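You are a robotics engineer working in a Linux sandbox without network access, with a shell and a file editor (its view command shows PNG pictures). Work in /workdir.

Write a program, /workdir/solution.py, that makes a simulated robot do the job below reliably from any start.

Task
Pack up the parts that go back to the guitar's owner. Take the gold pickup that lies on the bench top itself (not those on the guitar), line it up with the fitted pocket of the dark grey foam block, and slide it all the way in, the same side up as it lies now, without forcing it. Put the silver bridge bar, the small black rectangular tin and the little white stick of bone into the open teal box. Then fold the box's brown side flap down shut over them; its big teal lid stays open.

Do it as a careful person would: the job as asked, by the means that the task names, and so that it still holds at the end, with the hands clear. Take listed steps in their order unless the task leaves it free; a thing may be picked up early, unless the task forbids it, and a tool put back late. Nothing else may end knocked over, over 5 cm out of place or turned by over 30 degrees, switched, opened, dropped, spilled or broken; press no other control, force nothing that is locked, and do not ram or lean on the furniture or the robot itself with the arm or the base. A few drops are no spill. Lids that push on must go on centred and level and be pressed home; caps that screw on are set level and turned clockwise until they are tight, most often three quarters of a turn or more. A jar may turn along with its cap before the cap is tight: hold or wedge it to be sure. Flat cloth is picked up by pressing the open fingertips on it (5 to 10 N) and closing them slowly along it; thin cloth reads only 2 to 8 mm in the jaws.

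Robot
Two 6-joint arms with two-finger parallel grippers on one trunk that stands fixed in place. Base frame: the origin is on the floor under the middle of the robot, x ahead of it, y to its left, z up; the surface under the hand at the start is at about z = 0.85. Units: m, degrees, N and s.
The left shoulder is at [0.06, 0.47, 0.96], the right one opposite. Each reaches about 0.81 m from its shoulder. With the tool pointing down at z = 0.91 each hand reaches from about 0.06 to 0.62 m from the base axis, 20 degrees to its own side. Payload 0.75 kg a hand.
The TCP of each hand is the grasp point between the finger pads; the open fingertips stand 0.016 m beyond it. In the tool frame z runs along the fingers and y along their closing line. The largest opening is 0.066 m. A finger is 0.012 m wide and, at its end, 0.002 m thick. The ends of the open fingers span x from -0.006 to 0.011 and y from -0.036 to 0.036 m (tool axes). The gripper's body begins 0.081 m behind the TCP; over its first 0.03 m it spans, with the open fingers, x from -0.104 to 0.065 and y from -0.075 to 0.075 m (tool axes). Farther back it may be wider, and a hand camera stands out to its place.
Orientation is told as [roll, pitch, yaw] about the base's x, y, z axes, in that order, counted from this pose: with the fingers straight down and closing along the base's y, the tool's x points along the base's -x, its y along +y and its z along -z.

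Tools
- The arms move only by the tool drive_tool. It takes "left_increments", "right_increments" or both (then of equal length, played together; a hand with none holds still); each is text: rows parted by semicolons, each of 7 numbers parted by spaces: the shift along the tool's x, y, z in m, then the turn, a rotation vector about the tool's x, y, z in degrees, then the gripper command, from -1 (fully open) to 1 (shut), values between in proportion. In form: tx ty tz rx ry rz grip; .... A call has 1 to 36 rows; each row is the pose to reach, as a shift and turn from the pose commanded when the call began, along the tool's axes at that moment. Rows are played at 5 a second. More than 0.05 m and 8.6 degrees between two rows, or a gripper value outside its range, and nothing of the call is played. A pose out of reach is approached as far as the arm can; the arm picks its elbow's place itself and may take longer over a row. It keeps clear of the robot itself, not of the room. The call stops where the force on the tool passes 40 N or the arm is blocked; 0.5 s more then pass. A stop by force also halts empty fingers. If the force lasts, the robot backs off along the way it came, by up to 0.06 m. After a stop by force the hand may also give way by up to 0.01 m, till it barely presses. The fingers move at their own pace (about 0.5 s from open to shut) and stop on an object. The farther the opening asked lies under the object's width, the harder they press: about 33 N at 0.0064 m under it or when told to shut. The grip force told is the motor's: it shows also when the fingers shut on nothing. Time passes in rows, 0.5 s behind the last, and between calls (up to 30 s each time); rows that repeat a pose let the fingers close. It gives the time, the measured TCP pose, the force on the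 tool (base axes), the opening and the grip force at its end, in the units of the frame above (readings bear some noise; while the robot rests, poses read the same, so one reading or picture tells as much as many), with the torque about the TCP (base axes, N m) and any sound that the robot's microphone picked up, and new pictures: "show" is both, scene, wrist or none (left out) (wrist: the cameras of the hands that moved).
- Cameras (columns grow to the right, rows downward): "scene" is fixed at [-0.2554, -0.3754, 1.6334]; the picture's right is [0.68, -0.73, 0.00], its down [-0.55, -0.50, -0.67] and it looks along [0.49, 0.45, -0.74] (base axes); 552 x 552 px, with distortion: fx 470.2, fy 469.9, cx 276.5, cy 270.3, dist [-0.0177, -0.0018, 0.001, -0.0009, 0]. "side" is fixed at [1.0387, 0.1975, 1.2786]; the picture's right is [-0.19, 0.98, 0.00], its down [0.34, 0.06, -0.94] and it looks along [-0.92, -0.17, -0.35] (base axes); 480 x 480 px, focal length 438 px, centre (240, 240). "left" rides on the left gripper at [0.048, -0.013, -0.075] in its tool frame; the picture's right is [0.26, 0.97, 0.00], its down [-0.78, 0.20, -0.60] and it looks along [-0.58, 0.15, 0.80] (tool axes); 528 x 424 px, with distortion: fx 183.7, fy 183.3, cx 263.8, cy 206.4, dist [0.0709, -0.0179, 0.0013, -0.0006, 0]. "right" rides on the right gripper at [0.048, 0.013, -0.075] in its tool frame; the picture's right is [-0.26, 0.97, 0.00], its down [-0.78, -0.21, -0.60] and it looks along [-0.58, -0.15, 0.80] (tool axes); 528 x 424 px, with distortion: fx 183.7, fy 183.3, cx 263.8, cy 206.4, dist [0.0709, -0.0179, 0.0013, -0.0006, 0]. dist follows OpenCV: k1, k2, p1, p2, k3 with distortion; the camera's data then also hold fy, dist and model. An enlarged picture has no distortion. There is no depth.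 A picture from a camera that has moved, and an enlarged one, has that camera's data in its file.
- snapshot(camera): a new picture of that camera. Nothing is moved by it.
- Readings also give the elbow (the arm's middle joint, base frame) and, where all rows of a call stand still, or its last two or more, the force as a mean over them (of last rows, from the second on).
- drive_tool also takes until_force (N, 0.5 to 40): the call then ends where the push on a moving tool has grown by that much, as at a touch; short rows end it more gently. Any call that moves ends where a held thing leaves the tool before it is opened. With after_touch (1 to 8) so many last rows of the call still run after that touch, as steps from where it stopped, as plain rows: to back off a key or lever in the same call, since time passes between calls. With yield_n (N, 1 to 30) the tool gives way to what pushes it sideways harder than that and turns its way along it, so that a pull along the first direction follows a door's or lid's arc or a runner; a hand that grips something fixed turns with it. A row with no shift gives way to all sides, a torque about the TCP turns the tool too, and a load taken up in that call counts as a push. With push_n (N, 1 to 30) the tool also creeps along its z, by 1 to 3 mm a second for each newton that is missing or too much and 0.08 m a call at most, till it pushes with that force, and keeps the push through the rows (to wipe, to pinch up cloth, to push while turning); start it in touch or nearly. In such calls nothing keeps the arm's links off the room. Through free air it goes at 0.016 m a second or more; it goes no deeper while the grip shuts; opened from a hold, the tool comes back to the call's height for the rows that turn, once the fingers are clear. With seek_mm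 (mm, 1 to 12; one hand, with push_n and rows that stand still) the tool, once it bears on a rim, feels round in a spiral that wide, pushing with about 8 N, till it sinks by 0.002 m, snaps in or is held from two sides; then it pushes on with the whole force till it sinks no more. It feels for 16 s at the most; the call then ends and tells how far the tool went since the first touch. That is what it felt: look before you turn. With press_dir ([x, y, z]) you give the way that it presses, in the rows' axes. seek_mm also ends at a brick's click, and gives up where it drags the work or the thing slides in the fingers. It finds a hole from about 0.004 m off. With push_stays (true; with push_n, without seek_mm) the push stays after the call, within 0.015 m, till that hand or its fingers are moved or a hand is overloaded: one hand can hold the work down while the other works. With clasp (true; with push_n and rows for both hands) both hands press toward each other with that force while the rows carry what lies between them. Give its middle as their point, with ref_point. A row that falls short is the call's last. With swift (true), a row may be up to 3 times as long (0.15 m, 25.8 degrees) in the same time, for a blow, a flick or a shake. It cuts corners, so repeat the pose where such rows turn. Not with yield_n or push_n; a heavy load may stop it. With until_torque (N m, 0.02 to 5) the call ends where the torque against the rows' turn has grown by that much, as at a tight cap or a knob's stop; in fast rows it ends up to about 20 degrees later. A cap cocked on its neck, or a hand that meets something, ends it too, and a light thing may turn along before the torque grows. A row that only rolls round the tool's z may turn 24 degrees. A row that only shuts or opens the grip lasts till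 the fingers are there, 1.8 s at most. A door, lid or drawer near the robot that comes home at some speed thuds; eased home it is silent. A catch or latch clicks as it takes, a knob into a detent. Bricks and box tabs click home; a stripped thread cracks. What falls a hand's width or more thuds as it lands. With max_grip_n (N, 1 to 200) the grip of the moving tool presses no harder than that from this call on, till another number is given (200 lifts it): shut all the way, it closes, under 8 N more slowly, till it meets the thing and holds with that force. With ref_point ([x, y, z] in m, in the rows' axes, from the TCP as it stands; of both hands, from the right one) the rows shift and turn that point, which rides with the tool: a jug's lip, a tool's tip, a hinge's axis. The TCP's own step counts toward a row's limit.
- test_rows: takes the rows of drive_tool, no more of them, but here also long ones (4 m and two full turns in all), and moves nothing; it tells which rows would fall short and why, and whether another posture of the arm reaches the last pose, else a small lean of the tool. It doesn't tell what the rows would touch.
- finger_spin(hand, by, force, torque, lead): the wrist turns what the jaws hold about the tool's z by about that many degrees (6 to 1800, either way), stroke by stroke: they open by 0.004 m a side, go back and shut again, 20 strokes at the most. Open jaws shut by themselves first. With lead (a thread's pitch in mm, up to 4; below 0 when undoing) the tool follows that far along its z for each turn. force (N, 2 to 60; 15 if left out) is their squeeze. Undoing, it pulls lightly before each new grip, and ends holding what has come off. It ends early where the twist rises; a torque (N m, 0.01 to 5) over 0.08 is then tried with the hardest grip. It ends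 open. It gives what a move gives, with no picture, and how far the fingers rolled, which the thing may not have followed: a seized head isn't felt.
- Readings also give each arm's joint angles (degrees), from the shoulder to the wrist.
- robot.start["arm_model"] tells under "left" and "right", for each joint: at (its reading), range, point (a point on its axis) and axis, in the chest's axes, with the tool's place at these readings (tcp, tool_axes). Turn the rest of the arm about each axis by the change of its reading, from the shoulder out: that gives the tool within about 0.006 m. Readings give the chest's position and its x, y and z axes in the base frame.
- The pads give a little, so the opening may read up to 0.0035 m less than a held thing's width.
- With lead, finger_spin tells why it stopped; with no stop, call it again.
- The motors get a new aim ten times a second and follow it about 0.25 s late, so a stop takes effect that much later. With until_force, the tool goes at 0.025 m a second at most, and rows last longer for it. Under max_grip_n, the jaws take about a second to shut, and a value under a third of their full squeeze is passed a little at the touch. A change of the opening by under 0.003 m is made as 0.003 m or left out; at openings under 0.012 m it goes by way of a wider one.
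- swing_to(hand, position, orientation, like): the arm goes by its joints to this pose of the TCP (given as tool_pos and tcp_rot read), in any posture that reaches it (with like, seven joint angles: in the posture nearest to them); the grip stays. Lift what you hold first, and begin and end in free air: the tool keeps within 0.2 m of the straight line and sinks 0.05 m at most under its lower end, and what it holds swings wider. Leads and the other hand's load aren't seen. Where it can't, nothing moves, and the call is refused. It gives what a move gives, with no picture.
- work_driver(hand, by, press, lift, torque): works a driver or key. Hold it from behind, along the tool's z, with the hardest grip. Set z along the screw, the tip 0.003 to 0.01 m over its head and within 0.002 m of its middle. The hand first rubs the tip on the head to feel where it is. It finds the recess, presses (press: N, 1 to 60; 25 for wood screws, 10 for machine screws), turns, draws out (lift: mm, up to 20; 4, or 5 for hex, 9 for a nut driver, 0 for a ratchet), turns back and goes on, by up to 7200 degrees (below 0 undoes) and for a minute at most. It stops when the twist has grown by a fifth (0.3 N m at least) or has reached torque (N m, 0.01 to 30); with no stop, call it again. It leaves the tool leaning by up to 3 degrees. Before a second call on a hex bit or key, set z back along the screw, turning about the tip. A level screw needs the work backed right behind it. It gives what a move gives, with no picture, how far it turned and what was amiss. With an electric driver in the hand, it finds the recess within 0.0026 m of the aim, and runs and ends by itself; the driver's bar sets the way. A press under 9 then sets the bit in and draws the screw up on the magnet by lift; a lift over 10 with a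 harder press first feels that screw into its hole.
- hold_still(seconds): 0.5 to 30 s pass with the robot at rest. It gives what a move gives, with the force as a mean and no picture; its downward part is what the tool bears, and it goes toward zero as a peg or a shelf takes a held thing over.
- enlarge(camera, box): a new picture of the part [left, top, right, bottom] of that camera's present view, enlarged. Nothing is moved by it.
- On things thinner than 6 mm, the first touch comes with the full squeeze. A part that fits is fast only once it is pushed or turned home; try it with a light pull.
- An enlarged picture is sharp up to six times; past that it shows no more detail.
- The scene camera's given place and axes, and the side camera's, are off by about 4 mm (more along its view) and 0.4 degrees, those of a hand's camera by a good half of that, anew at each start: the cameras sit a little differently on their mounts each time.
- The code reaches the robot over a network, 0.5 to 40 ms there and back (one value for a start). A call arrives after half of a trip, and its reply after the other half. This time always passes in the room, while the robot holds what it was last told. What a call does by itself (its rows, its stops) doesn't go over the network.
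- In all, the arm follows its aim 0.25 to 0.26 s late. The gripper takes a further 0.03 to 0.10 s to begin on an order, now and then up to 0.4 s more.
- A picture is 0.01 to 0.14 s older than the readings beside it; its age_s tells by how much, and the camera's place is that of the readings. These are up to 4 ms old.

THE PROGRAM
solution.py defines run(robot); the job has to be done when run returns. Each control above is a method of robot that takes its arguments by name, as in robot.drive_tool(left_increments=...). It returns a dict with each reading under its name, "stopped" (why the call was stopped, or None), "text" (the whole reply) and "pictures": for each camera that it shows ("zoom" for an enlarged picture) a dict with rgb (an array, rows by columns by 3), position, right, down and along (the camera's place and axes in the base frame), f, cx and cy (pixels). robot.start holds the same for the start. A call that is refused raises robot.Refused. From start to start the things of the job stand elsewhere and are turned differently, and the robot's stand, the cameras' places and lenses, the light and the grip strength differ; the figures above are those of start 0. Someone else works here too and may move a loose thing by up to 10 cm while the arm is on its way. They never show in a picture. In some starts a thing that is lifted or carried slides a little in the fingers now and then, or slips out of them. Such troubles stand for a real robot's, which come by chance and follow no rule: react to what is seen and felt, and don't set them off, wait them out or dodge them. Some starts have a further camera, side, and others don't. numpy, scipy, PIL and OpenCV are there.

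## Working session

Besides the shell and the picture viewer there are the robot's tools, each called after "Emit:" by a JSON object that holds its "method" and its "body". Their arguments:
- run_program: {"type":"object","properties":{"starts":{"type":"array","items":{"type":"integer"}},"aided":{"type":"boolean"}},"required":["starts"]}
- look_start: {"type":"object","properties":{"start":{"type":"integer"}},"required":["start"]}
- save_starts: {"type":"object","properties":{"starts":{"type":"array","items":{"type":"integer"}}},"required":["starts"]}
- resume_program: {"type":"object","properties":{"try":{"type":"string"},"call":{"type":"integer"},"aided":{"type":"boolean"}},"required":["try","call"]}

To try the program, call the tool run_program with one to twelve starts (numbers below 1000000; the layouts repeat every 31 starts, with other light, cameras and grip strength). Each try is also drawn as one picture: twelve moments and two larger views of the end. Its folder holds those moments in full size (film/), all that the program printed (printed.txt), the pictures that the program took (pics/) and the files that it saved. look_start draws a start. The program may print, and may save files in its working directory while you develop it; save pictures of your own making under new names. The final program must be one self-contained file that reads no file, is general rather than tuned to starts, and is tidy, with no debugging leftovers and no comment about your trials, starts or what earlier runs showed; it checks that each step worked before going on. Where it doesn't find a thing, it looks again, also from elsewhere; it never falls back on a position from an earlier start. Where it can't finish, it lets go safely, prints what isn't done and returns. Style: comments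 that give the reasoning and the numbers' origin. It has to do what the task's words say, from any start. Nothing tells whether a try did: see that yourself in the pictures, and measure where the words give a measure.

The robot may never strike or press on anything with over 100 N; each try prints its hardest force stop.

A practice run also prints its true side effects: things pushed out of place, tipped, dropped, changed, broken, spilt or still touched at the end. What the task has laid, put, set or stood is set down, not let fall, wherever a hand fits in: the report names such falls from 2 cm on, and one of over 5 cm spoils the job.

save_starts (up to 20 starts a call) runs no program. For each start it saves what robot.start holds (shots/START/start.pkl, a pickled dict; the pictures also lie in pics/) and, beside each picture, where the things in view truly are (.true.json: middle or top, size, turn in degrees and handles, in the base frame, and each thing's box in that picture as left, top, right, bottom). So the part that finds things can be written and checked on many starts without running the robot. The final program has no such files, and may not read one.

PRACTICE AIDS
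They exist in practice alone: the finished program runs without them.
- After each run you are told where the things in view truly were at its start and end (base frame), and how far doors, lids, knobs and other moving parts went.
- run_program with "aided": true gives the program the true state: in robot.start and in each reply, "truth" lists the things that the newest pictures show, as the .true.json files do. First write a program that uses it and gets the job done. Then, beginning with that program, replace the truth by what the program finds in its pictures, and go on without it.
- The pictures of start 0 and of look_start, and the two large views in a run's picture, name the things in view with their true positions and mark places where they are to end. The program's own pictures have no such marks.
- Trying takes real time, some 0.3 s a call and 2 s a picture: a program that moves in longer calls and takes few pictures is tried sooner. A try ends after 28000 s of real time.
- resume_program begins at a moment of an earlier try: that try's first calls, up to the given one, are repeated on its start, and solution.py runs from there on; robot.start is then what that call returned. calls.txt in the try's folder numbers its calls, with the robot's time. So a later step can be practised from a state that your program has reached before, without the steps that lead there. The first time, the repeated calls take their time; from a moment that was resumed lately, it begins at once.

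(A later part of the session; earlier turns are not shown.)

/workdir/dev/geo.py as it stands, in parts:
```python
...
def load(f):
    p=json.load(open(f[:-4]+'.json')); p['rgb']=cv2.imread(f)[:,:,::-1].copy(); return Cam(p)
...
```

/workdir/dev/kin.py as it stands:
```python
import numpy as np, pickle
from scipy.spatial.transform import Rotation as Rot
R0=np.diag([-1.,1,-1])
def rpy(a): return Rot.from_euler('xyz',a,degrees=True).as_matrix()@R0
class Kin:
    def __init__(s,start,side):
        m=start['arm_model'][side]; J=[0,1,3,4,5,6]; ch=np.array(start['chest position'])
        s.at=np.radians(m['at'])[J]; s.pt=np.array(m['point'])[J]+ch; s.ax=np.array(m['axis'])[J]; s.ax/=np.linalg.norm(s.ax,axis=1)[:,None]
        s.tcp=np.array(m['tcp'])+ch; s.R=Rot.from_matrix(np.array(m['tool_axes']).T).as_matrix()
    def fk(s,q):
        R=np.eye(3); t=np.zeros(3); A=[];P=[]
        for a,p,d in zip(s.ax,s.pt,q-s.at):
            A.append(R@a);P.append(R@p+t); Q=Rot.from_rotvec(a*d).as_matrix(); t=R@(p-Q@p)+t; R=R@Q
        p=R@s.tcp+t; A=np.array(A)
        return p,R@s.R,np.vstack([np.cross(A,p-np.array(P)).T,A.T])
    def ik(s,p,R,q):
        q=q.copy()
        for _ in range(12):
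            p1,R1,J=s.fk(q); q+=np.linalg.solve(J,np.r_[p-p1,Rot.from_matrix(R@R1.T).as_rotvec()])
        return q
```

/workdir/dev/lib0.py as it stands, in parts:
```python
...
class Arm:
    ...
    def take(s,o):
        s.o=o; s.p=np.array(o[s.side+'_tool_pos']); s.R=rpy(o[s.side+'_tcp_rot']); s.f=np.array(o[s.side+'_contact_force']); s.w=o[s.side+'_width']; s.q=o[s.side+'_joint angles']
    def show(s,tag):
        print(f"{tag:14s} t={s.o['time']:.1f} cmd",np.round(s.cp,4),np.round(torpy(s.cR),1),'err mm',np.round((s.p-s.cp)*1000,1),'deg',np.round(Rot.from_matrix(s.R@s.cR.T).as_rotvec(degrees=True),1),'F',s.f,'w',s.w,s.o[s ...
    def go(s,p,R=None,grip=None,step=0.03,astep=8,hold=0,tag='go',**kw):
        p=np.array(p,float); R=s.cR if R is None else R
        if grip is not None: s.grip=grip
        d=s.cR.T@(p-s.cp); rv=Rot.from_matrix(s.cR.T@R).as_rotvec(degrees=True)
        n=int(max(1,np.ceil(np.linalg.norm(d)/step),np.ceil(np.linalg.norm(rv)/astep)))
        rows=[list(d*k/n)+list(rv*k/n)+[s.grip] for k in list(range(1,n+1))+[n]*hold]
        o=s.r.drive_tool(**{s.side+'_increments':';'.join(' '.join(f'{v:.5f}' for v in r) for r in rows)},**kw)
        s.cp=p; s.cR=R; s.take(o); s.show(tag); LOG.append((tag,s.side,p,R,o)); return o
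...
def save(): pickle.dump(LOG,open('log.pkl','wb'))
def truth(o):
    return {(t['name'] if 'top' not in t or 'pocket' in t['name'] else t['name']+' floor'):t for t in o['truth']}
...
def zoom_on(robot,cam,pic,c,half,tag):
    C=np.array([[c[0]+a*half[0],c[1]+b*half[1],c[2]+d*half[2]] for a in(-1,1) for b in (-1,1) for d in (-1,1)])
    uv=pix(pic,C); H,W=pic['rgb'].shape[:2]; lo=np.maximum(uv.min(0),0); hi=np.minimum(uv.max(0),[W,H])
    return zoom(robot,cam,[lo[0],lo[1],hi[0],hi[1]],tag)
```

View /workdir/tmp/a.png

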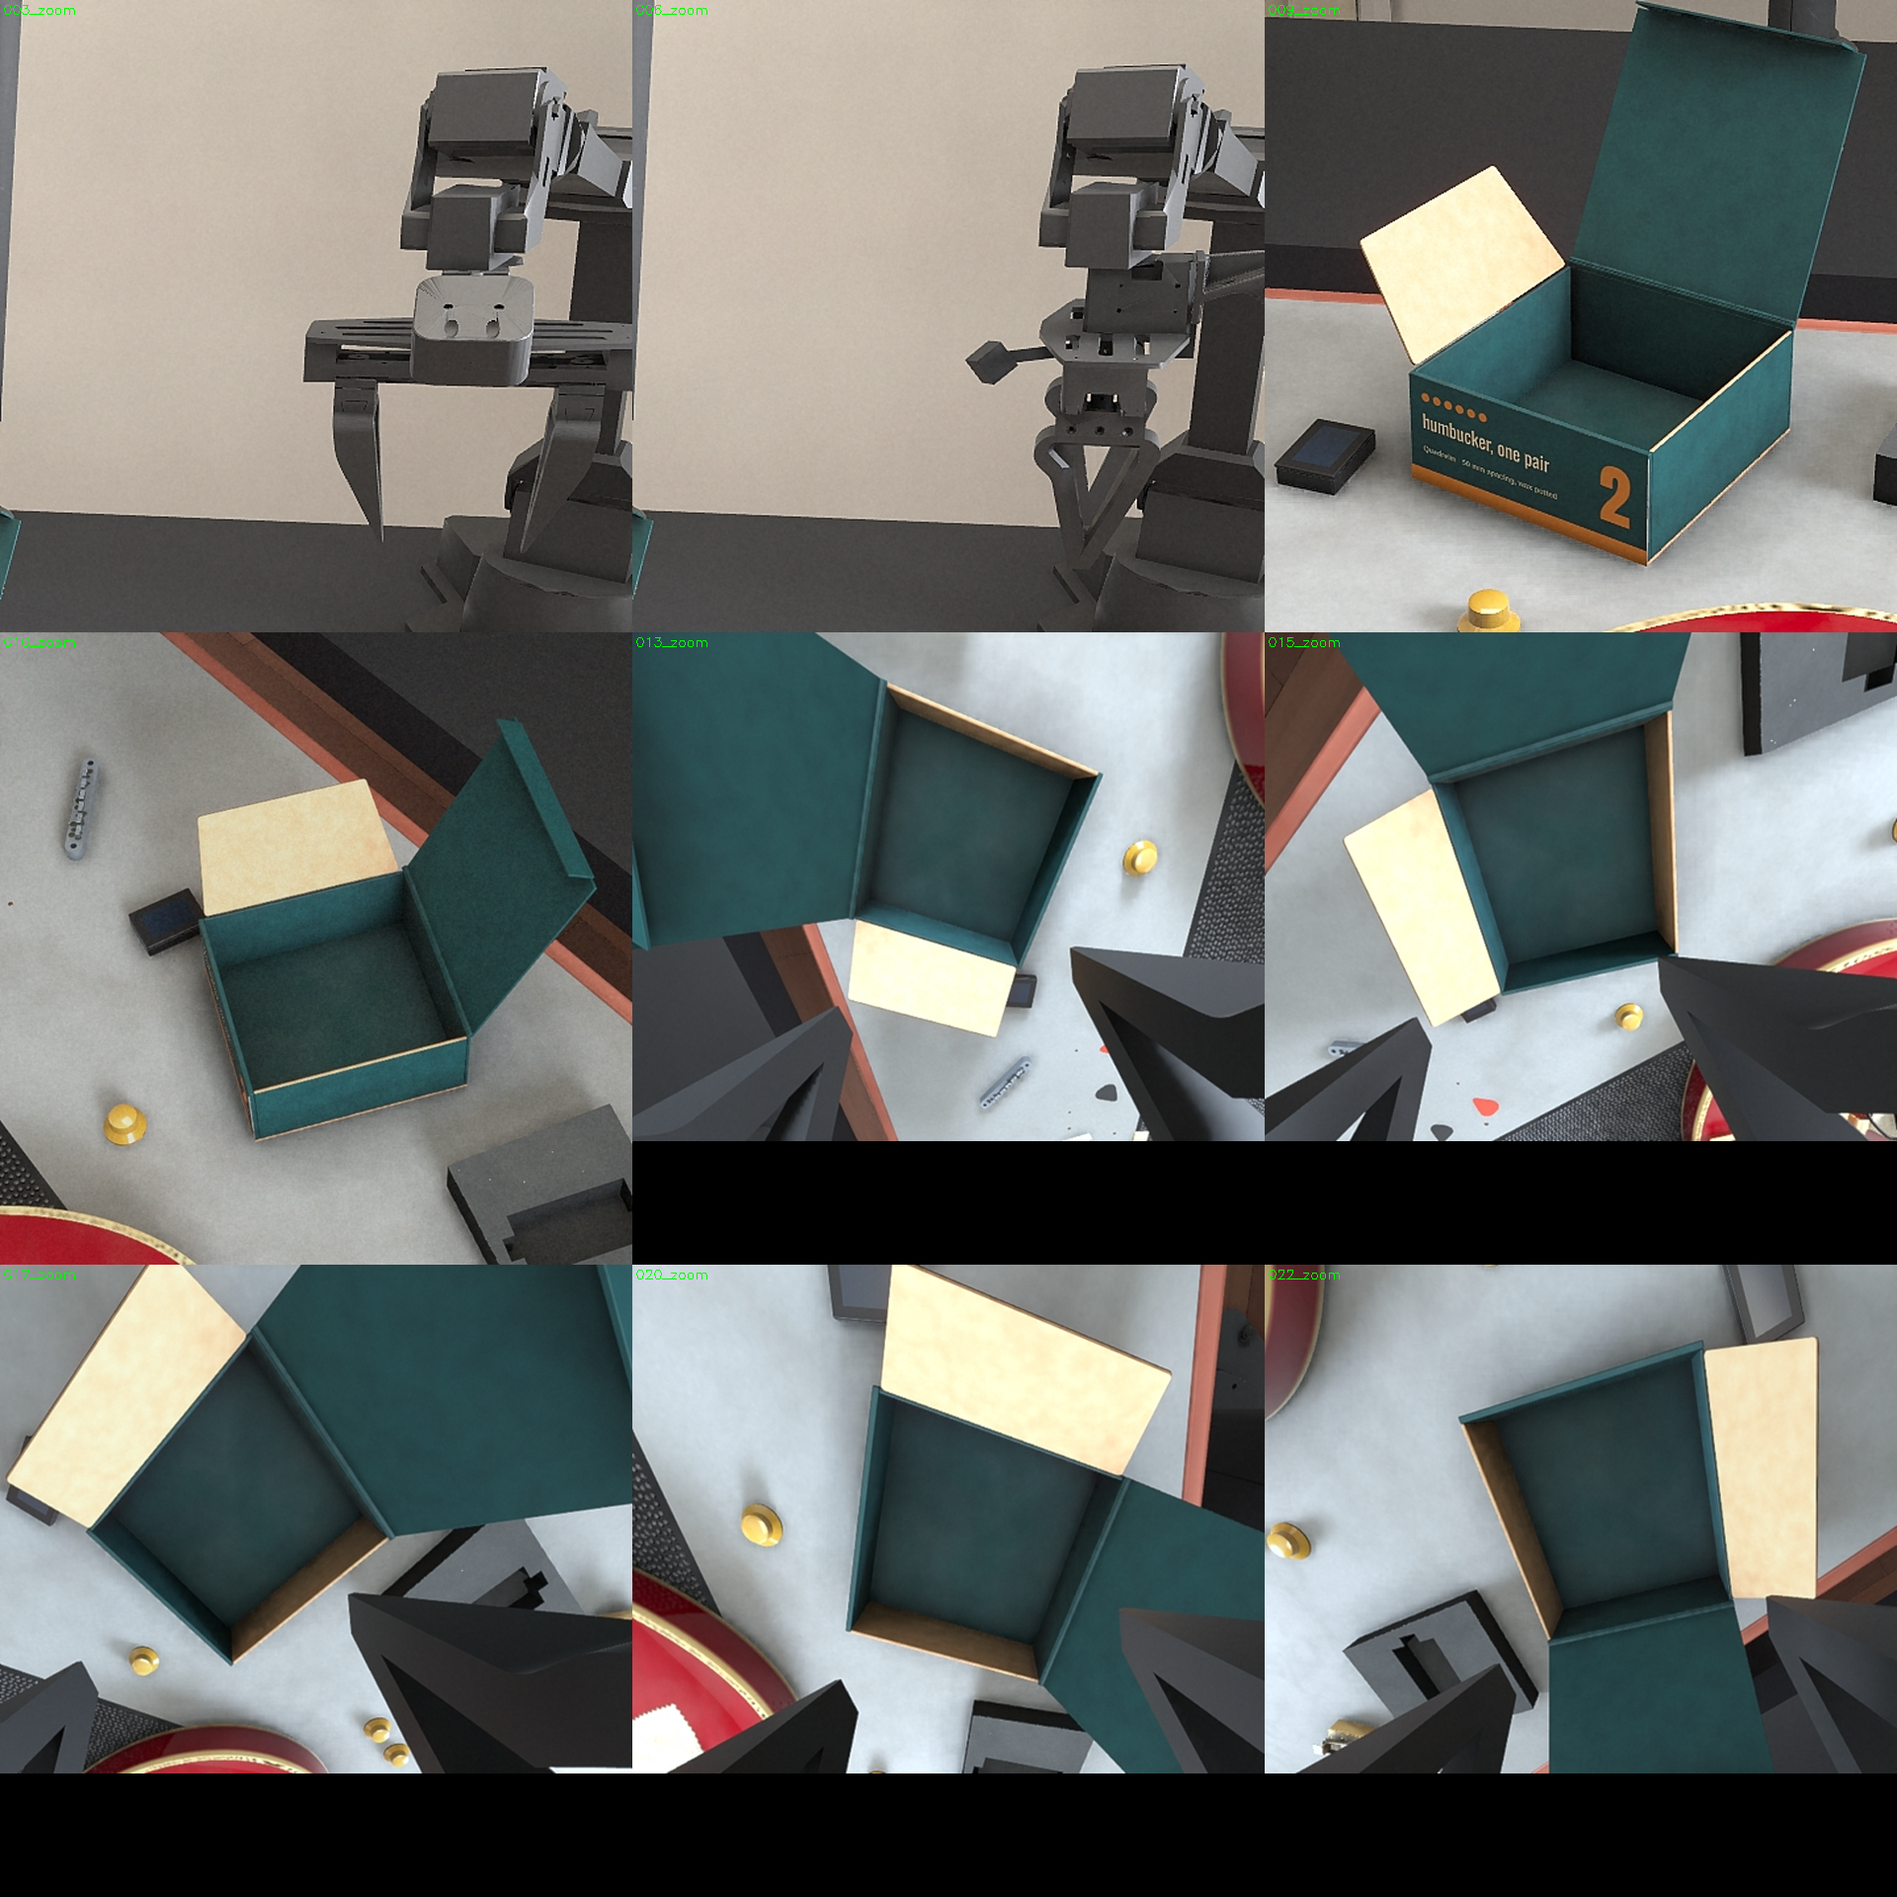

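```bash
cd /workdir; python3 - <<'E'
import pickle
log=pickle.load(open('runs/006_start7/log.pkl','rb'))
for tag,side,p,R,o in log:
    if tag=='box': print([l for l in o['text'].split('\n') if not l.startswith(('left_','right_','chest','time'))], o['stopped'], [k for k in o if not k.startswith(('left_','right_'))])
E
cat > dev/e4.py <<'E'
def run(robot):
    T=truth(robot.start); L=Arm(robot,'left'); K=Kin(robot.start,'left'); J=[0,1,3,4,5,6]
    fo=np.array(T['foam tray']['centre']); rng=np.random.default_rng(1)
    def qm(): return K.ik(L.p,L.R,np.radians(L.q)[J])
    def ok(p,R):
        q=np.degrees(K.ik(p,R,np.radians(L.q)[J])); p1,R1,_=K.fk(np.radians(q))
        return np.linalg.norm(p1-p)<1e-4 and 25<q[2]<150 and abs(q[5])<170 and abs(q[3])<80 and 25<q[4]<118
    try:
        L.go([0.33,0.3,1.07],rpy([0,0,0]),tag='x')
        n=0
        while n<16:
            p=np.array([rng.uniform(.25,.48),rng.uniform(fo[1]+.02,.42),rng.uniform(.95,1.03)])
            d=fo-p; az=np.degrees(np.arctan2(d[1],d[0]))
            R=Rot.from_rotvec([*rng.uniform(-25,25,2),0],degrees=True).as_matrix()@rpy([0,0,az+rng.uniform(-30,30)])
            c=R.T@(fo-p)-[.048,-.013,-.075]; u=264+184*(c@[.26,.97,0])/(c@[-.58,.15,.8]); v=206+184*(c@[-.78,.2,-.6])/(c@[-.58,.15,.8])
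            if not(230<u<300 and 70<v<190 and np.linalg.norm(c)<.3 and ok(p,R)): continue
            if abs(K.ik(p,R,np.radians(L.q)[J])[5]-np.radians(L.q[6]))>2.6: continue
            n+=1
            o=L.go(p,R,show='wrist',tag='fo',hold=1)
            zoom_on(robot,'left',o['pictures']['left'],fo,[.075,.075,.012],'foz')
        for trial in range(3):
            R=rpy([0,0,0]); p=np.array([.33+.04*trial,.3-.03*trial,.95])
            L.go(p+[0,0,.03],R,tag='x'); qg=K.ik(p,R,qm())
            for k in range(2):
                L.go(p,R,tag='x')
                rows=[]; amp=np.radians([.5,1.6,1.0,.4,.6,.6]); N=36
                for i in range(N):
                    sg=1 if (i//(k+1))%2 else -1
                    p1,R1,_=K.fk(qg+amp*sg*(1.8 if k==0 else 1)*(1-(i+1)/N))
                    rows.append(list(R.T@(p1-p))+list(Rot.from_matrix(R.T@R1).as_rotvec(degrees=True))+[-1])
                L.take(robot.drive_tool(left_increments=';'.join(' '.join(f'{v:.5f}' for v in r) for r in rows))); L.show('dither%d'%k)
                L.go(p+[0.02,0.01,-.02],R,tag='x')
            L.go(p+[0,0,.03],R,tag='x')
            L.go(p+[0,0,.02],R,tag='x')
            for z in np.arange(.018,-.0121,-.002):
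                g=p+[0,0,z]; cp=L.cp+g-L.p; cR=R@L.R.T@L.cR
                L.go(cp,cR,tag='x'); print('funnel',np.round((L.p-g)*1000,1),np.round(Rot.from_matrix(L.R@R.T).as_rotvec(degrees=True),1))
    finally: save()
E
(cat dev/lib0.py; tail -n +5 dev/kin.py; cat dev/e4.py) > solution.py
```

```text
['right hand out of reach, approached as far as the arm can: row 12 (row 12: joint 5 at its end (1 is at the shoulder); short by 0.025 m and 7.0 degrees)', "right joints allow a turn about the tool's z of: [40.0, -300.0]"] None ['stopped', 'text', 'time', 'right hand out of reach, approached as far as the arm can', "right joints allow a turn about the tool's z of", 'chest position', 'chest axes', 'truth', 'pictures']
["right joints allow a turn about the tool's z of: [100.0, -240.0]"] None ['stopped', 'text', 'time', "right joints allow a turn about the tool's z of", 'chest position', 'chest axes', 'truth', 'pictures']
["right joints allow a turn about the tool's z of: [160.0, -180.0]"] None ['stopped', 'text', 'time', "right joints allow a turn about the tool's z of", 'chest position', 'chest axes', 'truth', 'pictures']
["right joints allow a turn about the tool's z of: [220.0, -120.0]"] None ['stopped', 'text', 'time', "right joints allow a turn about the tool's z of", 'chest position', 'chest axes', 'truth', 'pictures']
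["right joints allow a turn about the tool's z of: [280.0, -60.0]"] None ['stopped', 'text', 'time', "right joints allow a turn about the tool's z of", 'chest position', 'chest axes', 'truth', 'pictures']
```

Emit:
{"method": "run_program", "body": {"starts": [25,22,19], "aided": true}}

```text
start 25: the program crashed; ended at 48 s after 36 calls; force stops 0; side effects: none; picture: runs/007_start25/film.png
truly, at the start (base frame, m): new neck pickup middle [0.274, 0.238, 0.865], turned 93.0 degrees; foam tray pocket top [0.377, 0.213, 0.854], turned 166.0 degrees; nickel guitar bridge middle [0.259, -0.254, 0.857], turned -13.0 degrees; pickup box top [0.323, -0.081, 0.853], turned -51.0 degrees; pick tin middle [0.375, -0.225, 0.854], turned 84.0 degrees; bone nut blank middle [0.272, -0.384, 0.854], turned 120.0 degrees; box flap middle [0.271, -0.017, 0.932], turned to 126.0 degrees (shut 0.0, open 170.0); box lid middle [0.403, -0.016, 0.974], turned to 118.2 degrees (shut 0.0, open 175.0); pickup box middle [0.323, -0.081, 0.878], turned -51.0 degrees; pick tin lid middle [0.376, -0.225, 0.86], turned to -0.0 degrees (shut 0.0, open 120.0); foam tray middle [0.377, 0.209, 0.862], turned 166.0 degrees; gold control knob middle [0.498, 0.122, 0.857], turned -90.0 degrees; gold control knob middle [0.502, -0.115, 0.857], turned -90.0 degrees; gold control knob middle [0.52, 0.16, 0.857], turned -90.0 degrees; guitar pick middle [0.496, -0.3, 0.851], turned -80.0 degrees; guitar pick middle [0.496, -0.371, 0.851], turned 40.0 degrees
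truly, at the end (base frame, m): new neck pickup middle [0.274, 0.238, 0.865], turned 93.0 degrees; foam tray pocket top [0.377, 0.213, 0.854], turned 166.0 degrees; nickel guitar bridge middle [0.259, -0.254, 0.857], turned -13.0 degrees; pickup box top [0.323, -0.081, 0.853], turned -51.0 degrees; pick tin middle [0.375, -0.225, 0.854], turned 84.0 degrees; bone nut blank middle [0.272, -0.384, 0.854], turned 120.0 degrees; box flap middle [0.271, -0.017, 0.932], turned to 126.0 degrees (shut 0.0, open 170.0); foam tray middle [0.377, 0.209, 0.862], turned 166.0 degrees; gold control knob middle [0.535, 0.23, 0.857], turned -90.0 degrees; gold control knob middle [0.52, 0.16, 0.857], turned -90.0 degrees; gold control knob middle [0.498, 0.122, 0.857], turned -90.0 degrees; box lid middle [0.403, -0.016, 0.974], turned to 118.2 degrees (shut 0.0, open 175.0); pick tin lid middle [0.376, -0.225, 0.86], turned to -0.0 degrees (shut 0.0, open 120.0); pickup box middle [0.323, -0.081, 0.878], turned -51.0 degrees; gold control knob middle [0.502, -0.115, 0.857], turned -90.0 degrees; guitar pick middle [0.496, -0.3, 0.851], turned -80.0 degrees
truly, parts that move: box flap turns from 0 (shut) to 170 (open) degrees: 126 at the start, 126 to 126 on the way, 126 at the end; box lid turns from 0 (shut) to 175 (open) degrees: 118.2 at the start, 118.2 to 118.2 on the way, 118.2 at the end; pick tin lid turns from 0 (shut) to 120 (open) degrees: -0 at the start, -0 to -0 on the way, -0 at the end; neck tone pot shaft turns from 0 (shut) to 300 (open) degrees: 95 at the start, 95 to 95 on the way, 95 at the end
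         t=27.9 cmd [0.2904 0.2426 0.956 ] [-22.1 -20.4   2.9] err mm [ 1.4 -1.1 -1.2] deg [-0.   0.6 -0.1] F [10.9 -7.9  0.5] w 0.066 0.1 q [43.4, -18.8, 0.0, 135.4, 3.5, 34.2, 39.9] None
fo             t=31.2 cmd [0.3691 0.2536 0.992 ] [ -0.1   2.1 -97.6] err mm [-1.6  2.   1.8] deg [-1.   0.1  0.6] F [-11.7   9.7  -5.8] w 0.066 0.1 q [35.4, 4.6, 0.0, 97.1, -1.0, 78.9, -61.5] None
fo             t=32.5 cmd [0.4169 0.3214 1.013 ] [   1.4   -7.2 -117.5] err mm [-1.9  0.8  1.4] deg [-0.7 -0.1 -0.1] F [-15.3   3.9  -6.7] w 0.066 0.1 q [18.5, 4.8, 0.0, 93.2, 8.1, 81.5, -100.3] None
fo             t=34.3 cmd [0.4558 0.2809 1.0289] [   5.1   -2.  -156.9] err mm [-1.2  2.5  2. ] deg [-1.1 -0.1  0.3] F [-16.8   8.2  -7.3] w 0.066 0.0 q [22.6, 13.2, 0.0, 78.5, 5.9, 85.5, -134.2] None
fo             t=36.2 cmd [0.4248 0.2593 0.966 ] [  -0.8  -12.  -113.3] err mm [1.3 1.  6.4] deg [-0.7 -0.5 -0.2] F [ 3.6 -1.5  7.5] w 0.066 0.0 q [24.0, 13.5, 0.0, 90.1, 12.7, 76.7, -92.7] None
fo             t=39.0 cmd [0.3061 0.2853 1.0266] [  0.2 -12.6 -33.9] err mm [ 2.3 -0.7 -1.6] deg [-0.8  0.3 -0. ] F [12.  -6.5  3.4] w 0.066 0.1 q [36.7, -17.0, 0.0, 115.5, 0.1, 68.7, 2.8] None
fo             t=42.7 cmd [0.4342 0.2926 0.9772] [  18.    -7.9 -149.1] err mm [-3.2  0.4  1.2] deg [-0.6  0.1  0.1] F [-14.5   4.   -5. ] w 0.066 0.1 q [16.8, 6.0, 0.0, 100.7, 20.1, 66.0, -138.0] None
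x              t=47.1 cmd [0.33 0.3  0.98] [0. 0. 0.] err mm [ 1.8 -0.3 -3.8] deg [-0.3  0.7 -0.6] F [ 7.6 -4.6 -3.5] w 0.066 0.0 q [31.7, -4.6, 0.0, 111.6, 0.7, 73.4, 30.9] None
x              t=48.0 cmd [0.33 0.3  0.95] [0. 0. 0.] err mm [ 0.7 -0.6  6.8] deg [-1.1 -0.5 -0. ] F [2.4 0.5 7. ] w 0.066 0.0 q [31.8, -4.4, 0.0, 115.3, 0.7, 68.1, 31.4] None
Traceback (most recent call last):
  File "solution.py", line 85, in run
    L.take(robot.drive_tool(left_increments=';'.join(' '.join(f'{v:.5f}' for v in r) for r in rows))); L.show('dither%d'%k)
           ~~~~~~~~~~~~~~~~^^^^^^^^^^^^^^^^^^^^^^^^^^^^^^^^^^^^^^^^^^^^^^^^^^^^^^^^^^^^^^^^^^^^^^^^^
Refused: row 2 steps farther than a row can; nothing moved

start 22: the program crashed; ended at 38 s after 36 calls; force stops 0; side effects: none; picture: runs/007_start22/film.png
truly, at the start (base frame, m): new neck pickup middle [0.348, 0.414, 0.865], turned -114.0 degrees; foam tray pocket top [0.337, 0.206, 0.854], turned -30.0 degrees; nickel guitar bridge middle [0.277, -0.128, 0.857], turned -102.0 degrees; pickup box top [0.406, 0.039, 0.853], turned -93.0 degrees; pick tin middle [0.473, -0.268, 0.854], turned 13.0 degrees; bone nut blank middle [0.362, -0.261, 0.854], turned -154.0 degrees; box flap middle [0.41, 0.122, 0.932], turned to 126.0 degrees (shut 0.0, open 170.0); foam tray middle [0.338, 0.21, 0.862], turned -30.0 degrees; pickup box middle [0.406, 0.039, 0.878], turned -93.0 degrees; box lid middle [0.508, 0.034, 0.974], turned to 118.2 degrees (shut 0.0, open 175.0); pick tin lid middle [0.473, -0.269, 0.86], turned to -0.0 degrees (shut 0.0, open 120.0); gold control knob middle [0.552, -0.015, 0.857], turned -90.0 degrees; guitar pick middle [0.546, -0.2, 0.851], turned -80.0 degrees;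 gold control knob middle [0.548, 0.222, 0.857], turned -90.0 degrees; guitar pick middle [0.546, -0.271, 0.851], turned 40.0 degrees; gold control knob middle [0.57, 0.26, 0.857], turned -90.0 degrees
truly, at the end (base frame, m): new neck pickup middle [0.348, 0.414, 0.865], turned -114.0 degrees; foam tray pocket top [0.337, 0.206, 0.854], turned -30.0 degrees; nickel guitar bridge middle [0.277, -0.128, 0.857], turned -102.0 degrees; pickup box top [0.406, 0.039, 0.853], turned -93.0 degrees; pick tin middle [0.473, -0.268, 0.854], turned 13.0 degrees; bone nut blank middle [0.362, -0.261, 0.854], turned -154.0 degrees; box flap middle [0.41, 0.122, 0.932], turned to 126.0 degrees (shut 0.0, open 170.0); foam tray middle [0.338, 0.21, 0.862], turned -30.0 degrees; gold control knob middle [0.548, 0.222, 0.857], turned -90.0 degrees; gold control knob middle [0.57, 0.26, 0.857], turned -90.0 degrees; pickup box middle [0.406, 0.039, 0.878], turned -93.0 degrees; gold control knob middle [0.585, 0.33, 0.857], turned -90.0 degrees; box lid middle [0.508, 0.034, 0.974], turned to 118.2 degrees (shut 0.0, open 175.0); felt oil dauber middle [0.56, 0.48, 0.877], turned -55.0 degrees; pick tin lid middle [0.473, -0.269, 0.86], turned to -0.0 degrees (shut 0.0, open 120.0); gold control knob middle [0.552, -0.015, 0.857], turned -90.0 degrees
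truly, parts that move: box flap turns from 0 (shut) to 170 (open) degrees: 126 at the start, 126 to 126 on the way, 126 at the end; box lid turns from 0 (shut) to 175 (open) degrees: 118.2 at the start, 118.2 to 118.2 on the way, 118.2 at the end; pick tin lid turns from 0 (shut) to 120 (open) degrees: -0 at the start, -0 to -0 on the way, -0 at the end; neck tone pot shaft turns from 0 (shut) to 300 (open) degrees: 95 at the start, 95 to 95 on the way, 95 at the end
         t=22.7 cmd [0.3352 0.2921 1.0074] [-10.4  -8.2 -85. ] err mm [-2.6  0.9  1. ] deg [-0.8 -0.1  0.1] F [-11.    3.4  -5.5] w 0.066 0.1 q [25.0, -3.0, 0.0, 104.5, 13.0, 83.3, -62.8] None
fo             t=24.4 cmd [0.4313 0.3254 0.9681] [ -11.4  -26.6 -111. ] err mm [-2.1 -0.2  0.6] deg [-0.5  0.2 -0. ] F [-14.9   1.2  -2. ] w 0.066 0.1 q [9.8, 19.3, 0.0, 86.2, 23.5, 92.1, -106.8] None
fo             t=27.8 cmd [0.2904 0.2435 0.956 ] [-16.6 -25.1 -11.4] err mm [-0.1 -0.3 -2.5] deg [-0.1  0.6  0.1] F [10.3 -8.4 -0.4] w 0.066 0.1 q [43.4, -19.2, 0.0, 136.0, 3.5, 33.9, 26.0] None
fo             t=29.8 cmd [0.3299 0.2457 1.002 ] [ -6.5  -3.4 -52.8] err mm [-3.2  0.5  1.4] deg [-0.7  0.2  0.2] F [-11.    6.2  -5.9] w 0.066 0.1 q [35.5, -2.2, 0.0, 103.9, 8.0, 76.9, -18.9] None
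fo             t=31.0 cmd [0.3061 0.286  1.0266] [  4.5 -11.8 -54.5] err mm [ 1.1 -0.5 -3.1] deg [-0.2  1.  -0.1] F [11.4 -7.8  4.5] w 0.066 0.1 q [36.8, -16.7, 0.0, 115.4, -0.1, 69.4, -17.3] None
fo             t=33.0 cmd [0.3268 0.2906 1.0135] [-12.   -9.  -88.9] err mm [-2.9  1.2  1.7] deg [-0.5 -0.2  0.3] F [-10.6   4.3  -5.6] w 0.066 0.0 q [25.5, -3.3, 0.0, 103.9, 13.7, 86.0, -66.0] None
fo             t=34.4 cmd [0.375  0.3487 0.9966] [ -6.5 -21.4 -88.6] err mm [-1.3 -0.4  3.1] deg [-0.7 -0.4 -0.1] F [ 1.4 -0.7  6.3] w 0.066 0.0 q [8.0, -2.4, 0.0, 107.6, 23.1, 78.5, -87.5] None
x              t=37.4 cmd [0.33 0.3  0.98] [0. 0. 0.] err mm [-1.8  1.6  1.1] deg [-1.  -0.1 -0. ] F [-9.3  7.1 -4. ] w 0.066 0.0 q [31.6, -6.2, 0.0, 112.4, 0.9, 73.2, 31.3] None
x              t=38.4 cmd [0.33 0.3  0.95] [0. 0. 0.] err mm [ 0.5 -1.1  5.4] deg [-1.1 -0.4  0.1] F [1.  0.7 6. ] w 0.066 0.0 q [31.8, -4.3, 0.0, 115.4, 0.8, 68.0, 31.5] None
Traceback (most recent call last):
  File "solution.py", line 85, in run
    L.take(robot.drive_tool(left_increments=';'.join(' '.join(f'{v:.5f}' for v in r) for r in rows))); L.show('dither%d'%k)
           ~~~~~~~~~~~~~~~~^^^^^^^^^^^^^^^^^^^^^^^^^^^^^^^^^^^^^^^^^^^^^^^^^^^^^^^^^^^^^^^^^^^^^^^^^
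Refused: row 2 steps farther than a row can; nothing moved

start 19: the program crashed; ended at 40 s after 36 calls; force stops 0; side effects: none; picture: runs/007_start19/film.png
truly, at the start (base frame, m): new neck pickup middle [0.412, 0.344, 0.865], turned -13.0 degrees; foam tray pocket top [0.402, 0.202, 0.854], turned -87.0 degrees; nickel guitar bridge middle [0.274, -0.201, 0.857], turned 9.0 degrees; pickup box top [0.321, 0.012, 0.853], turned -163.0 degrees; pick tin middle [0.419, -0.233, 0.854], turned -110.0 degrees; bone nut blank middle [0.358, -0.331, 0.854], turned 55.0 degrees; box flap middle [0.4, 0.037, 0.932], turned to 126.0 degrees (shut 0.0, open 170.0); box lid middle [0.352, -0.086, 0.974], turned to 118.2 degrees (shut 0.0, open 175.0); pickup box middle [0.321, 0.012, 0.878], turned -163.0 degrees; foam tray middle [0.406, 0.203, 0.862], turned -87.0 degrees; pick tin lid middle [0.418, -0.233, 0.86], turned to -0.0 degrees (shut 0.0, open 120.0); gold control knob middle [0.498, 0.222, 0.857], turned -90.0 degrees; guitar pick middle [0.496, -0.2, 0.851], turned -80.0 degrees; gold control knob middle [0.502, -0.015, 0.857], turned -90.0 degrees; guitar pick middle [0.496, -0.271, 0.851], turned 40.0 degrees; gold control knob middle [0.52, 0.26, 0.857], turned -90.0 degrees
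truly, at the end (base frame, m): new neck pickup middle [0.412, 0.344, 0.865], turned -13.0 degrees; foam tray pocket top [0.402, 0.202, 0.854], turned -87.0 degrees; nickel guitar bridge middle [0.274, -0.201, 0.857], turned 9.0 degrees; pickup box top [0.321, 0.012, 0.853], turned -163.0 degrees; pick tin middle [0.419, -0.233, 0.854], turned -110.0 degrees; bone nut blank middle [0.358, -0.331, 0.854], turned 55.0 degrees; box flap middle [0.4, 0.037, 0.932], turned to 126.0 degrees (shut 0.0, open 170.0); box lid middle [0.352, -0.086, 0.974], turned to 118.2 degrees (shut 0.0, open 175.0); foam tray middle [0.406, 0.203, 0.862], turned -87.0 degrees; gold control knob middle [0.498, 0.222, 0.857], turned -90.0 degrees; gold control knob middle [0.52, 0.26, 0.857], turned -90.0 degrees; gold control knob middle [0.535, 0.33, 0.857], turned -90.0 degrees; pickup box middle [0.321, 0.012, 0.878], turned -163.0 degrees; felt oil dauber middle [0.51, 0.48, 0.877], turned -55.0 degrees; pick tin lid middle [0.418, -0.233, 0.86], turned to -0.0 degrees (shut 0.0, open 120.0); neck tone pot shaft middle [0.652, 0.232, 0.932], turned to 95.0 degrees (shut 0.0, open 300.0)
truly, parts that move: box flap turns from 0 (shut) to 170 (open) degrees: 126 at the start, 126 to 126 on the way, 126 at the end; box lid turns from 0 (shut) to 175 (open) degrees: 118.2 at the start, 118.2 to 118.2 on the way, 118.2 at the end; pick tin lid turns from 0 (shut) to 120 (open) degrees: -0 at the start, -0 to -0 on the way, -0 at the end; neck tone pot shaft turns from 0 (shut) to 300 (open) degrees: 95 at the start, 95 to 95 on the way, 95 at the end
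fo             t=22.9 cmd [0.4313 0.3219 0.9681] [-22.3 -18.6 -83. ] err mm [-1.8 -0.8  1.2] deg [-0.8 -0.   0.4] F [-15.8   2.6  -2.2] w 0.066 0.0 q [10.2, 19.2, 0.0, 86.3, 24.0, 91.6, -79.4] None
fo             t=26.1 cmd [0.2904 0.237  0.956 ] [-23.7 -18.6   7.6] err mm [ 0.1  0.  -2.5] deg [ 0.2  0.5 -0.1] F [10.3 -8.3  0.8] w 0.066 0.1 q [44.6, -18.2, 0.0, 135.1, 2.1, 33.9, 46.7] None
fo             t=28.9 cmd [0.3691 0.2483 0.992 ] [  0.9   1.9 -68.4] err mm [-1.   1.9  1.5] deg [-0.9  0.   0.5] F [-10.2   8.6  -5. ] w 0.066 0.2 q [36.1, 5.3, 0.0, 96.3, -1.1, 79.1, -31.8] None
fo             t=30.8 cmd [0.4169 0.3183 1.013 ] [  -0.5   -7.3 -103.3] err mm [-2.6  0.1 -0.3] deg [-0.6  0.3  0.2] F [-12.7   4.   -5. ] w 0.066 0.1 q [19.0, 5.2, 0.0, 93.0, 8.0, 81.6, -85.2] None
fo             t=32.8 cmd [0.4558 0.2766 1.0289] [   4.5   -3.2 -143.4] err mm [-0.7  1.6  1.6] deg [-0.9  0.4  0.7] F [-16.2   6.8  -7.1] w 0.066 0.1 q [23.2, 14.0, 0.0, 77.5, 5.9, 86.1, -119.7] None
fo             t=34.4 cmd [0.4389 0.2894 1.0051] [  13.3   -8.9 -118.9] err mm [ 1.1 -0.7 -9.4] deg [-0.   1.4 -0.3] F [15.4 -5.8  2.8] w 0.066 0.1 q [20.3, 5.9, 0.0, 96.3, 11.9, 67.6, -101.4] None
fo             t=38.2 cmd [0.3299 0.2393 1.002 ] [-6.6  3.  -1.3] err mm [ 2.  -0.1 -6.3] deg [0.2 0.9 0.1] F [13.  -8.3  1. ] w 0.066 0.0 q [36.1, 0.4, 0.0, 102.3, 7.8, 76.9, 33.3] None
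x              t=39.4 cmd [0.33 0.3  0.98] [0. 0. 0.] err mm [-0.7 -3.1 -4.5] deg [-0.1  1.3  0. ] F [11.9 -7.9  2.6] w 0.066 0.1 q [32.3, -4.2, 0.0, 111.3, 0.8, 74.0, 32.0] None
x              t=40.4 cmd [0.33 0.3  0.95] [0. 0. 0.] err mm [-0.3 -2.1  5.8] deg [-0.9 -0.2  0.1] F [ 0.4 -0.6  6.3] w 0.066 0.0 q [32.1, -4.1, 0.0, 115.3, 0.8, 68.3, 31.9] None
Traceback (most recent call last):
  File "solution.py", line 85, in run
    L.take(robot.drive_tool(left_increments=';'.join(' '.join(f'{v:.5f}' for v in r) for r in rows))); L.show('dither%d'%k)
           ~~~~~~~~~~~~~~~~^^^^^^^^^^^^^^^^^^^^^^^^^^^^^^^^^^^^^^^^^^^^^^^^^^^^^^^^^^^^^^^^^^^^^^^^^
Refused: row 2 steps farther than a row can; nothing moved
```

```bash
cd /workdir; ls; ls dev runs; wc -l dev/*.py; cat dev/lib0.py dev/kin.py
```

```text
dev
pics
runs
shots
solution.py
start0
tmp
dev:
ba.py
e1.py
e2.py
e3.py
e4.py
geo.py
grid.py
kin.py
lib0.py
mont.py
summ.py
t1.py
t2.py
t3.py
t4.py
t5.py
t6.py
t7.py

runs:
003_start2
004_start8
005_start26
006_start7
007_start19
007_start22
007_start25
   42 dev/ba.py
   23 dev/e1.py
   22 dev/e2.py
   24 dev/e3.py
   38 dev/e4.py
   87 dev/geo.py
   12 dev/grid.py
   20 dev/kin.py
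   38 dev/lib0.py
   10 dev/mont.py
   18 dev/summ.py
   15 dev/t1.py
   18 dev/t2.py
   11 dev/t3.py
   16 dev/t4.py
   15 dev/t5.py
   23 dev/t6.py
   23 dev/t7.py
  455 total
import numpy as np, cv2, pickle
from scipy.spatial.transform import Rotation as Rot
R0=np.diag([-1.,1,-1])
def rpy(a): return Rot.from_euler('xyz',a,degrees=True).as_matrix()@R0
def torpy(R): return Rot.from_matrix(R@R0).as_euler('xyz',degrees=True)
LOG=[]
class Arm:
    def __init__(s,robot,side):
        s.r=robot; s.side=side; s.grip=-1; s.take(robot.start); s.cp=s.p.copy(); s.cR=s.R.copy()
    def take(s,o):
        s.o=o; s.p=np.array(o[s.side+'_tool_pos']); s.R=rpy(o[s.side+'_tcp_rot']); s.f=np.array(o[s.side+'_contact_force']); s.w=o[s.side+'_width']; s.q=o[s.side+'_joint angles']
    def show(s,tag):
        print(f"{tag:14s} t={s.o['time']:.1f} cmd",np.round(s.cp,4),np.round(torpy(s.cR),1),'err mm',np.round((s.p-s.cp)*1000,1),'deg',np.round(Rot.from_matrix(s.R@s.cR.T).as_rotvec(degrees=True),1),'F',s.f,'w',s.w,s.o[s.side+'_grasp_force'],'q',s.q,s.o['stopped'])
    def go(s,p,R=None,grip=None,step=0.03,astep=8,hold=0,tag='go',**kw):
        p=np.array(p,float); R=s.cR if R is None else R
        if grip is not None: s.grip=grip
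        d=s.cR.T@(p-s.cp); rv=Rot.from_matrix(s.cR.T@R).as_rotvec(degrees=True)
        n=int(max(1,np.ceil(np.linalg.norm(d)/step),np.ceil(np.linalg.norm(rv)/astep)))
        rows=[list(d*k/n)+list(rv*k/n)+[s.grip] for k in list(range(1,n+1))+[n]*hold]
        o=s.r.drive_tool(**{s.side+'_increments':';'.join(' '.join(f'{v:.5f}' for v in r) for r in rows)},**kw)
        s.cp=p; s.cR=R; s.take(o); s.show(tag); LOG.append((tag,s.side,p,R,o)); return o
    def swing(s,p,R,**kw):
        o=s.r.swing_to(hand=s.side,position=[float(v) for v in p],orientation=[float(v) for v in torpy(R)],**kw)
        s.cp=np.array(p,float); s.cR=R; s.take(o); s.show('swing'); LOG.append(('swing',s.side,p,R,o)); return o
def snap(robot,cam,tag='snap'):
    o=robot.snapshot(camera=cam); LOG.append((tag,cam,None,None,o)); return o['pictures'][cam]
def zoom(robot,cam,box,tag='zoom'):
    o=robot.enlarge(camera=cam,box=[int(b) for b in box]); LOG.append((tag,cam,None,None,o)); return o['pictures']['zoom']
def save(): pickle.dump(LOG,open('log.pkl','wb'))
def truth(o):
    return {(t['name'] if 'top' not in t or 'pocket' in t['name'] else t['name']+' floor'):t for t in o['truth']}
def pix(p,P):
    c=np.array(P)-p['position']; z=c@p['along']; x=(c@p['right'])/z; y=(c@p['down'])/z; r=x*x+y*y; k=p.get('dist',[0,0]); g=1+k[0]*r+k[1]*r*r
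    return np.stack([p['cx']+p['f']*x*g,p['cy']+p['f']*y*g],-1)
def zoom_on(robot,cam,pic,c,half,tag):
    C=np.array([[c[0]+a*half[0],c[1]+b*half[1],c[2]+d*half[2]] for a in(-1,1) for b in (-1,1) for d in (-1,1)])
    uv=pix(pic,C); H,W=pic['rgb'].shape[:2]; lo=np.maximum(uv.min(0),0); hi=np.minimum(uv.max(0),[W,H])
    return zoom(robot,cam,[lo[0],lo[1],hi[0],hi[1]],tag)
import numpy as np, pickle
from scipy.spatial.transform import Rotation as Rot
R0=np.diag([-1.,1,-1])
def rpy(a): return Rot.from_euler('xyz',a,degrees=True).as_matrix()@R0
class Kin:
    def __init__(s,start,side):
        m=start['arm_model'][side]; J=[0,1,3,4,5,6]; ch=np.array(start['chest position'])
        s.at=np.radians(m['at'])[J]; s.pt=np.array(m['point'])[J]+ch; s.ax=np.array(m['axis'])[J]; s.ax/=np.linalg.norm(s.ax,axis=1)[:,None]
        s.tcp=np.array(m['tcp'])+ch; s.R=Rot.from_matrix(np.array(m['tool_axes']).T).as_matrix()
    def fk(s,q):
        R=np.eye(3); t=np.zeros(3); A=[];P=[]
        for a,p,d in zip(s.ax,s.pt,q-s.at):
            A.append(R@a);P.append(R@p+t); Q=Rot.from_rotvec(a*d).as_matrix(); t=R@(p-Q@p)+t; R=R@Q
        p=R@s.tcp+t; A=np.array(A)
        return p,R@s.R,np.vstack([np.cross(A,p-np.array(P)).T,A.T])
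    def ik(s,p,R,q):
        q=q.copy()
        for _ in range(12):
            p1,R1,J=s.fk(q); q+=np.linalg.solve(J,np.r_[p-p1,Rot.from_matrix(R@R1.T).as_rotvec()])
        return q
```

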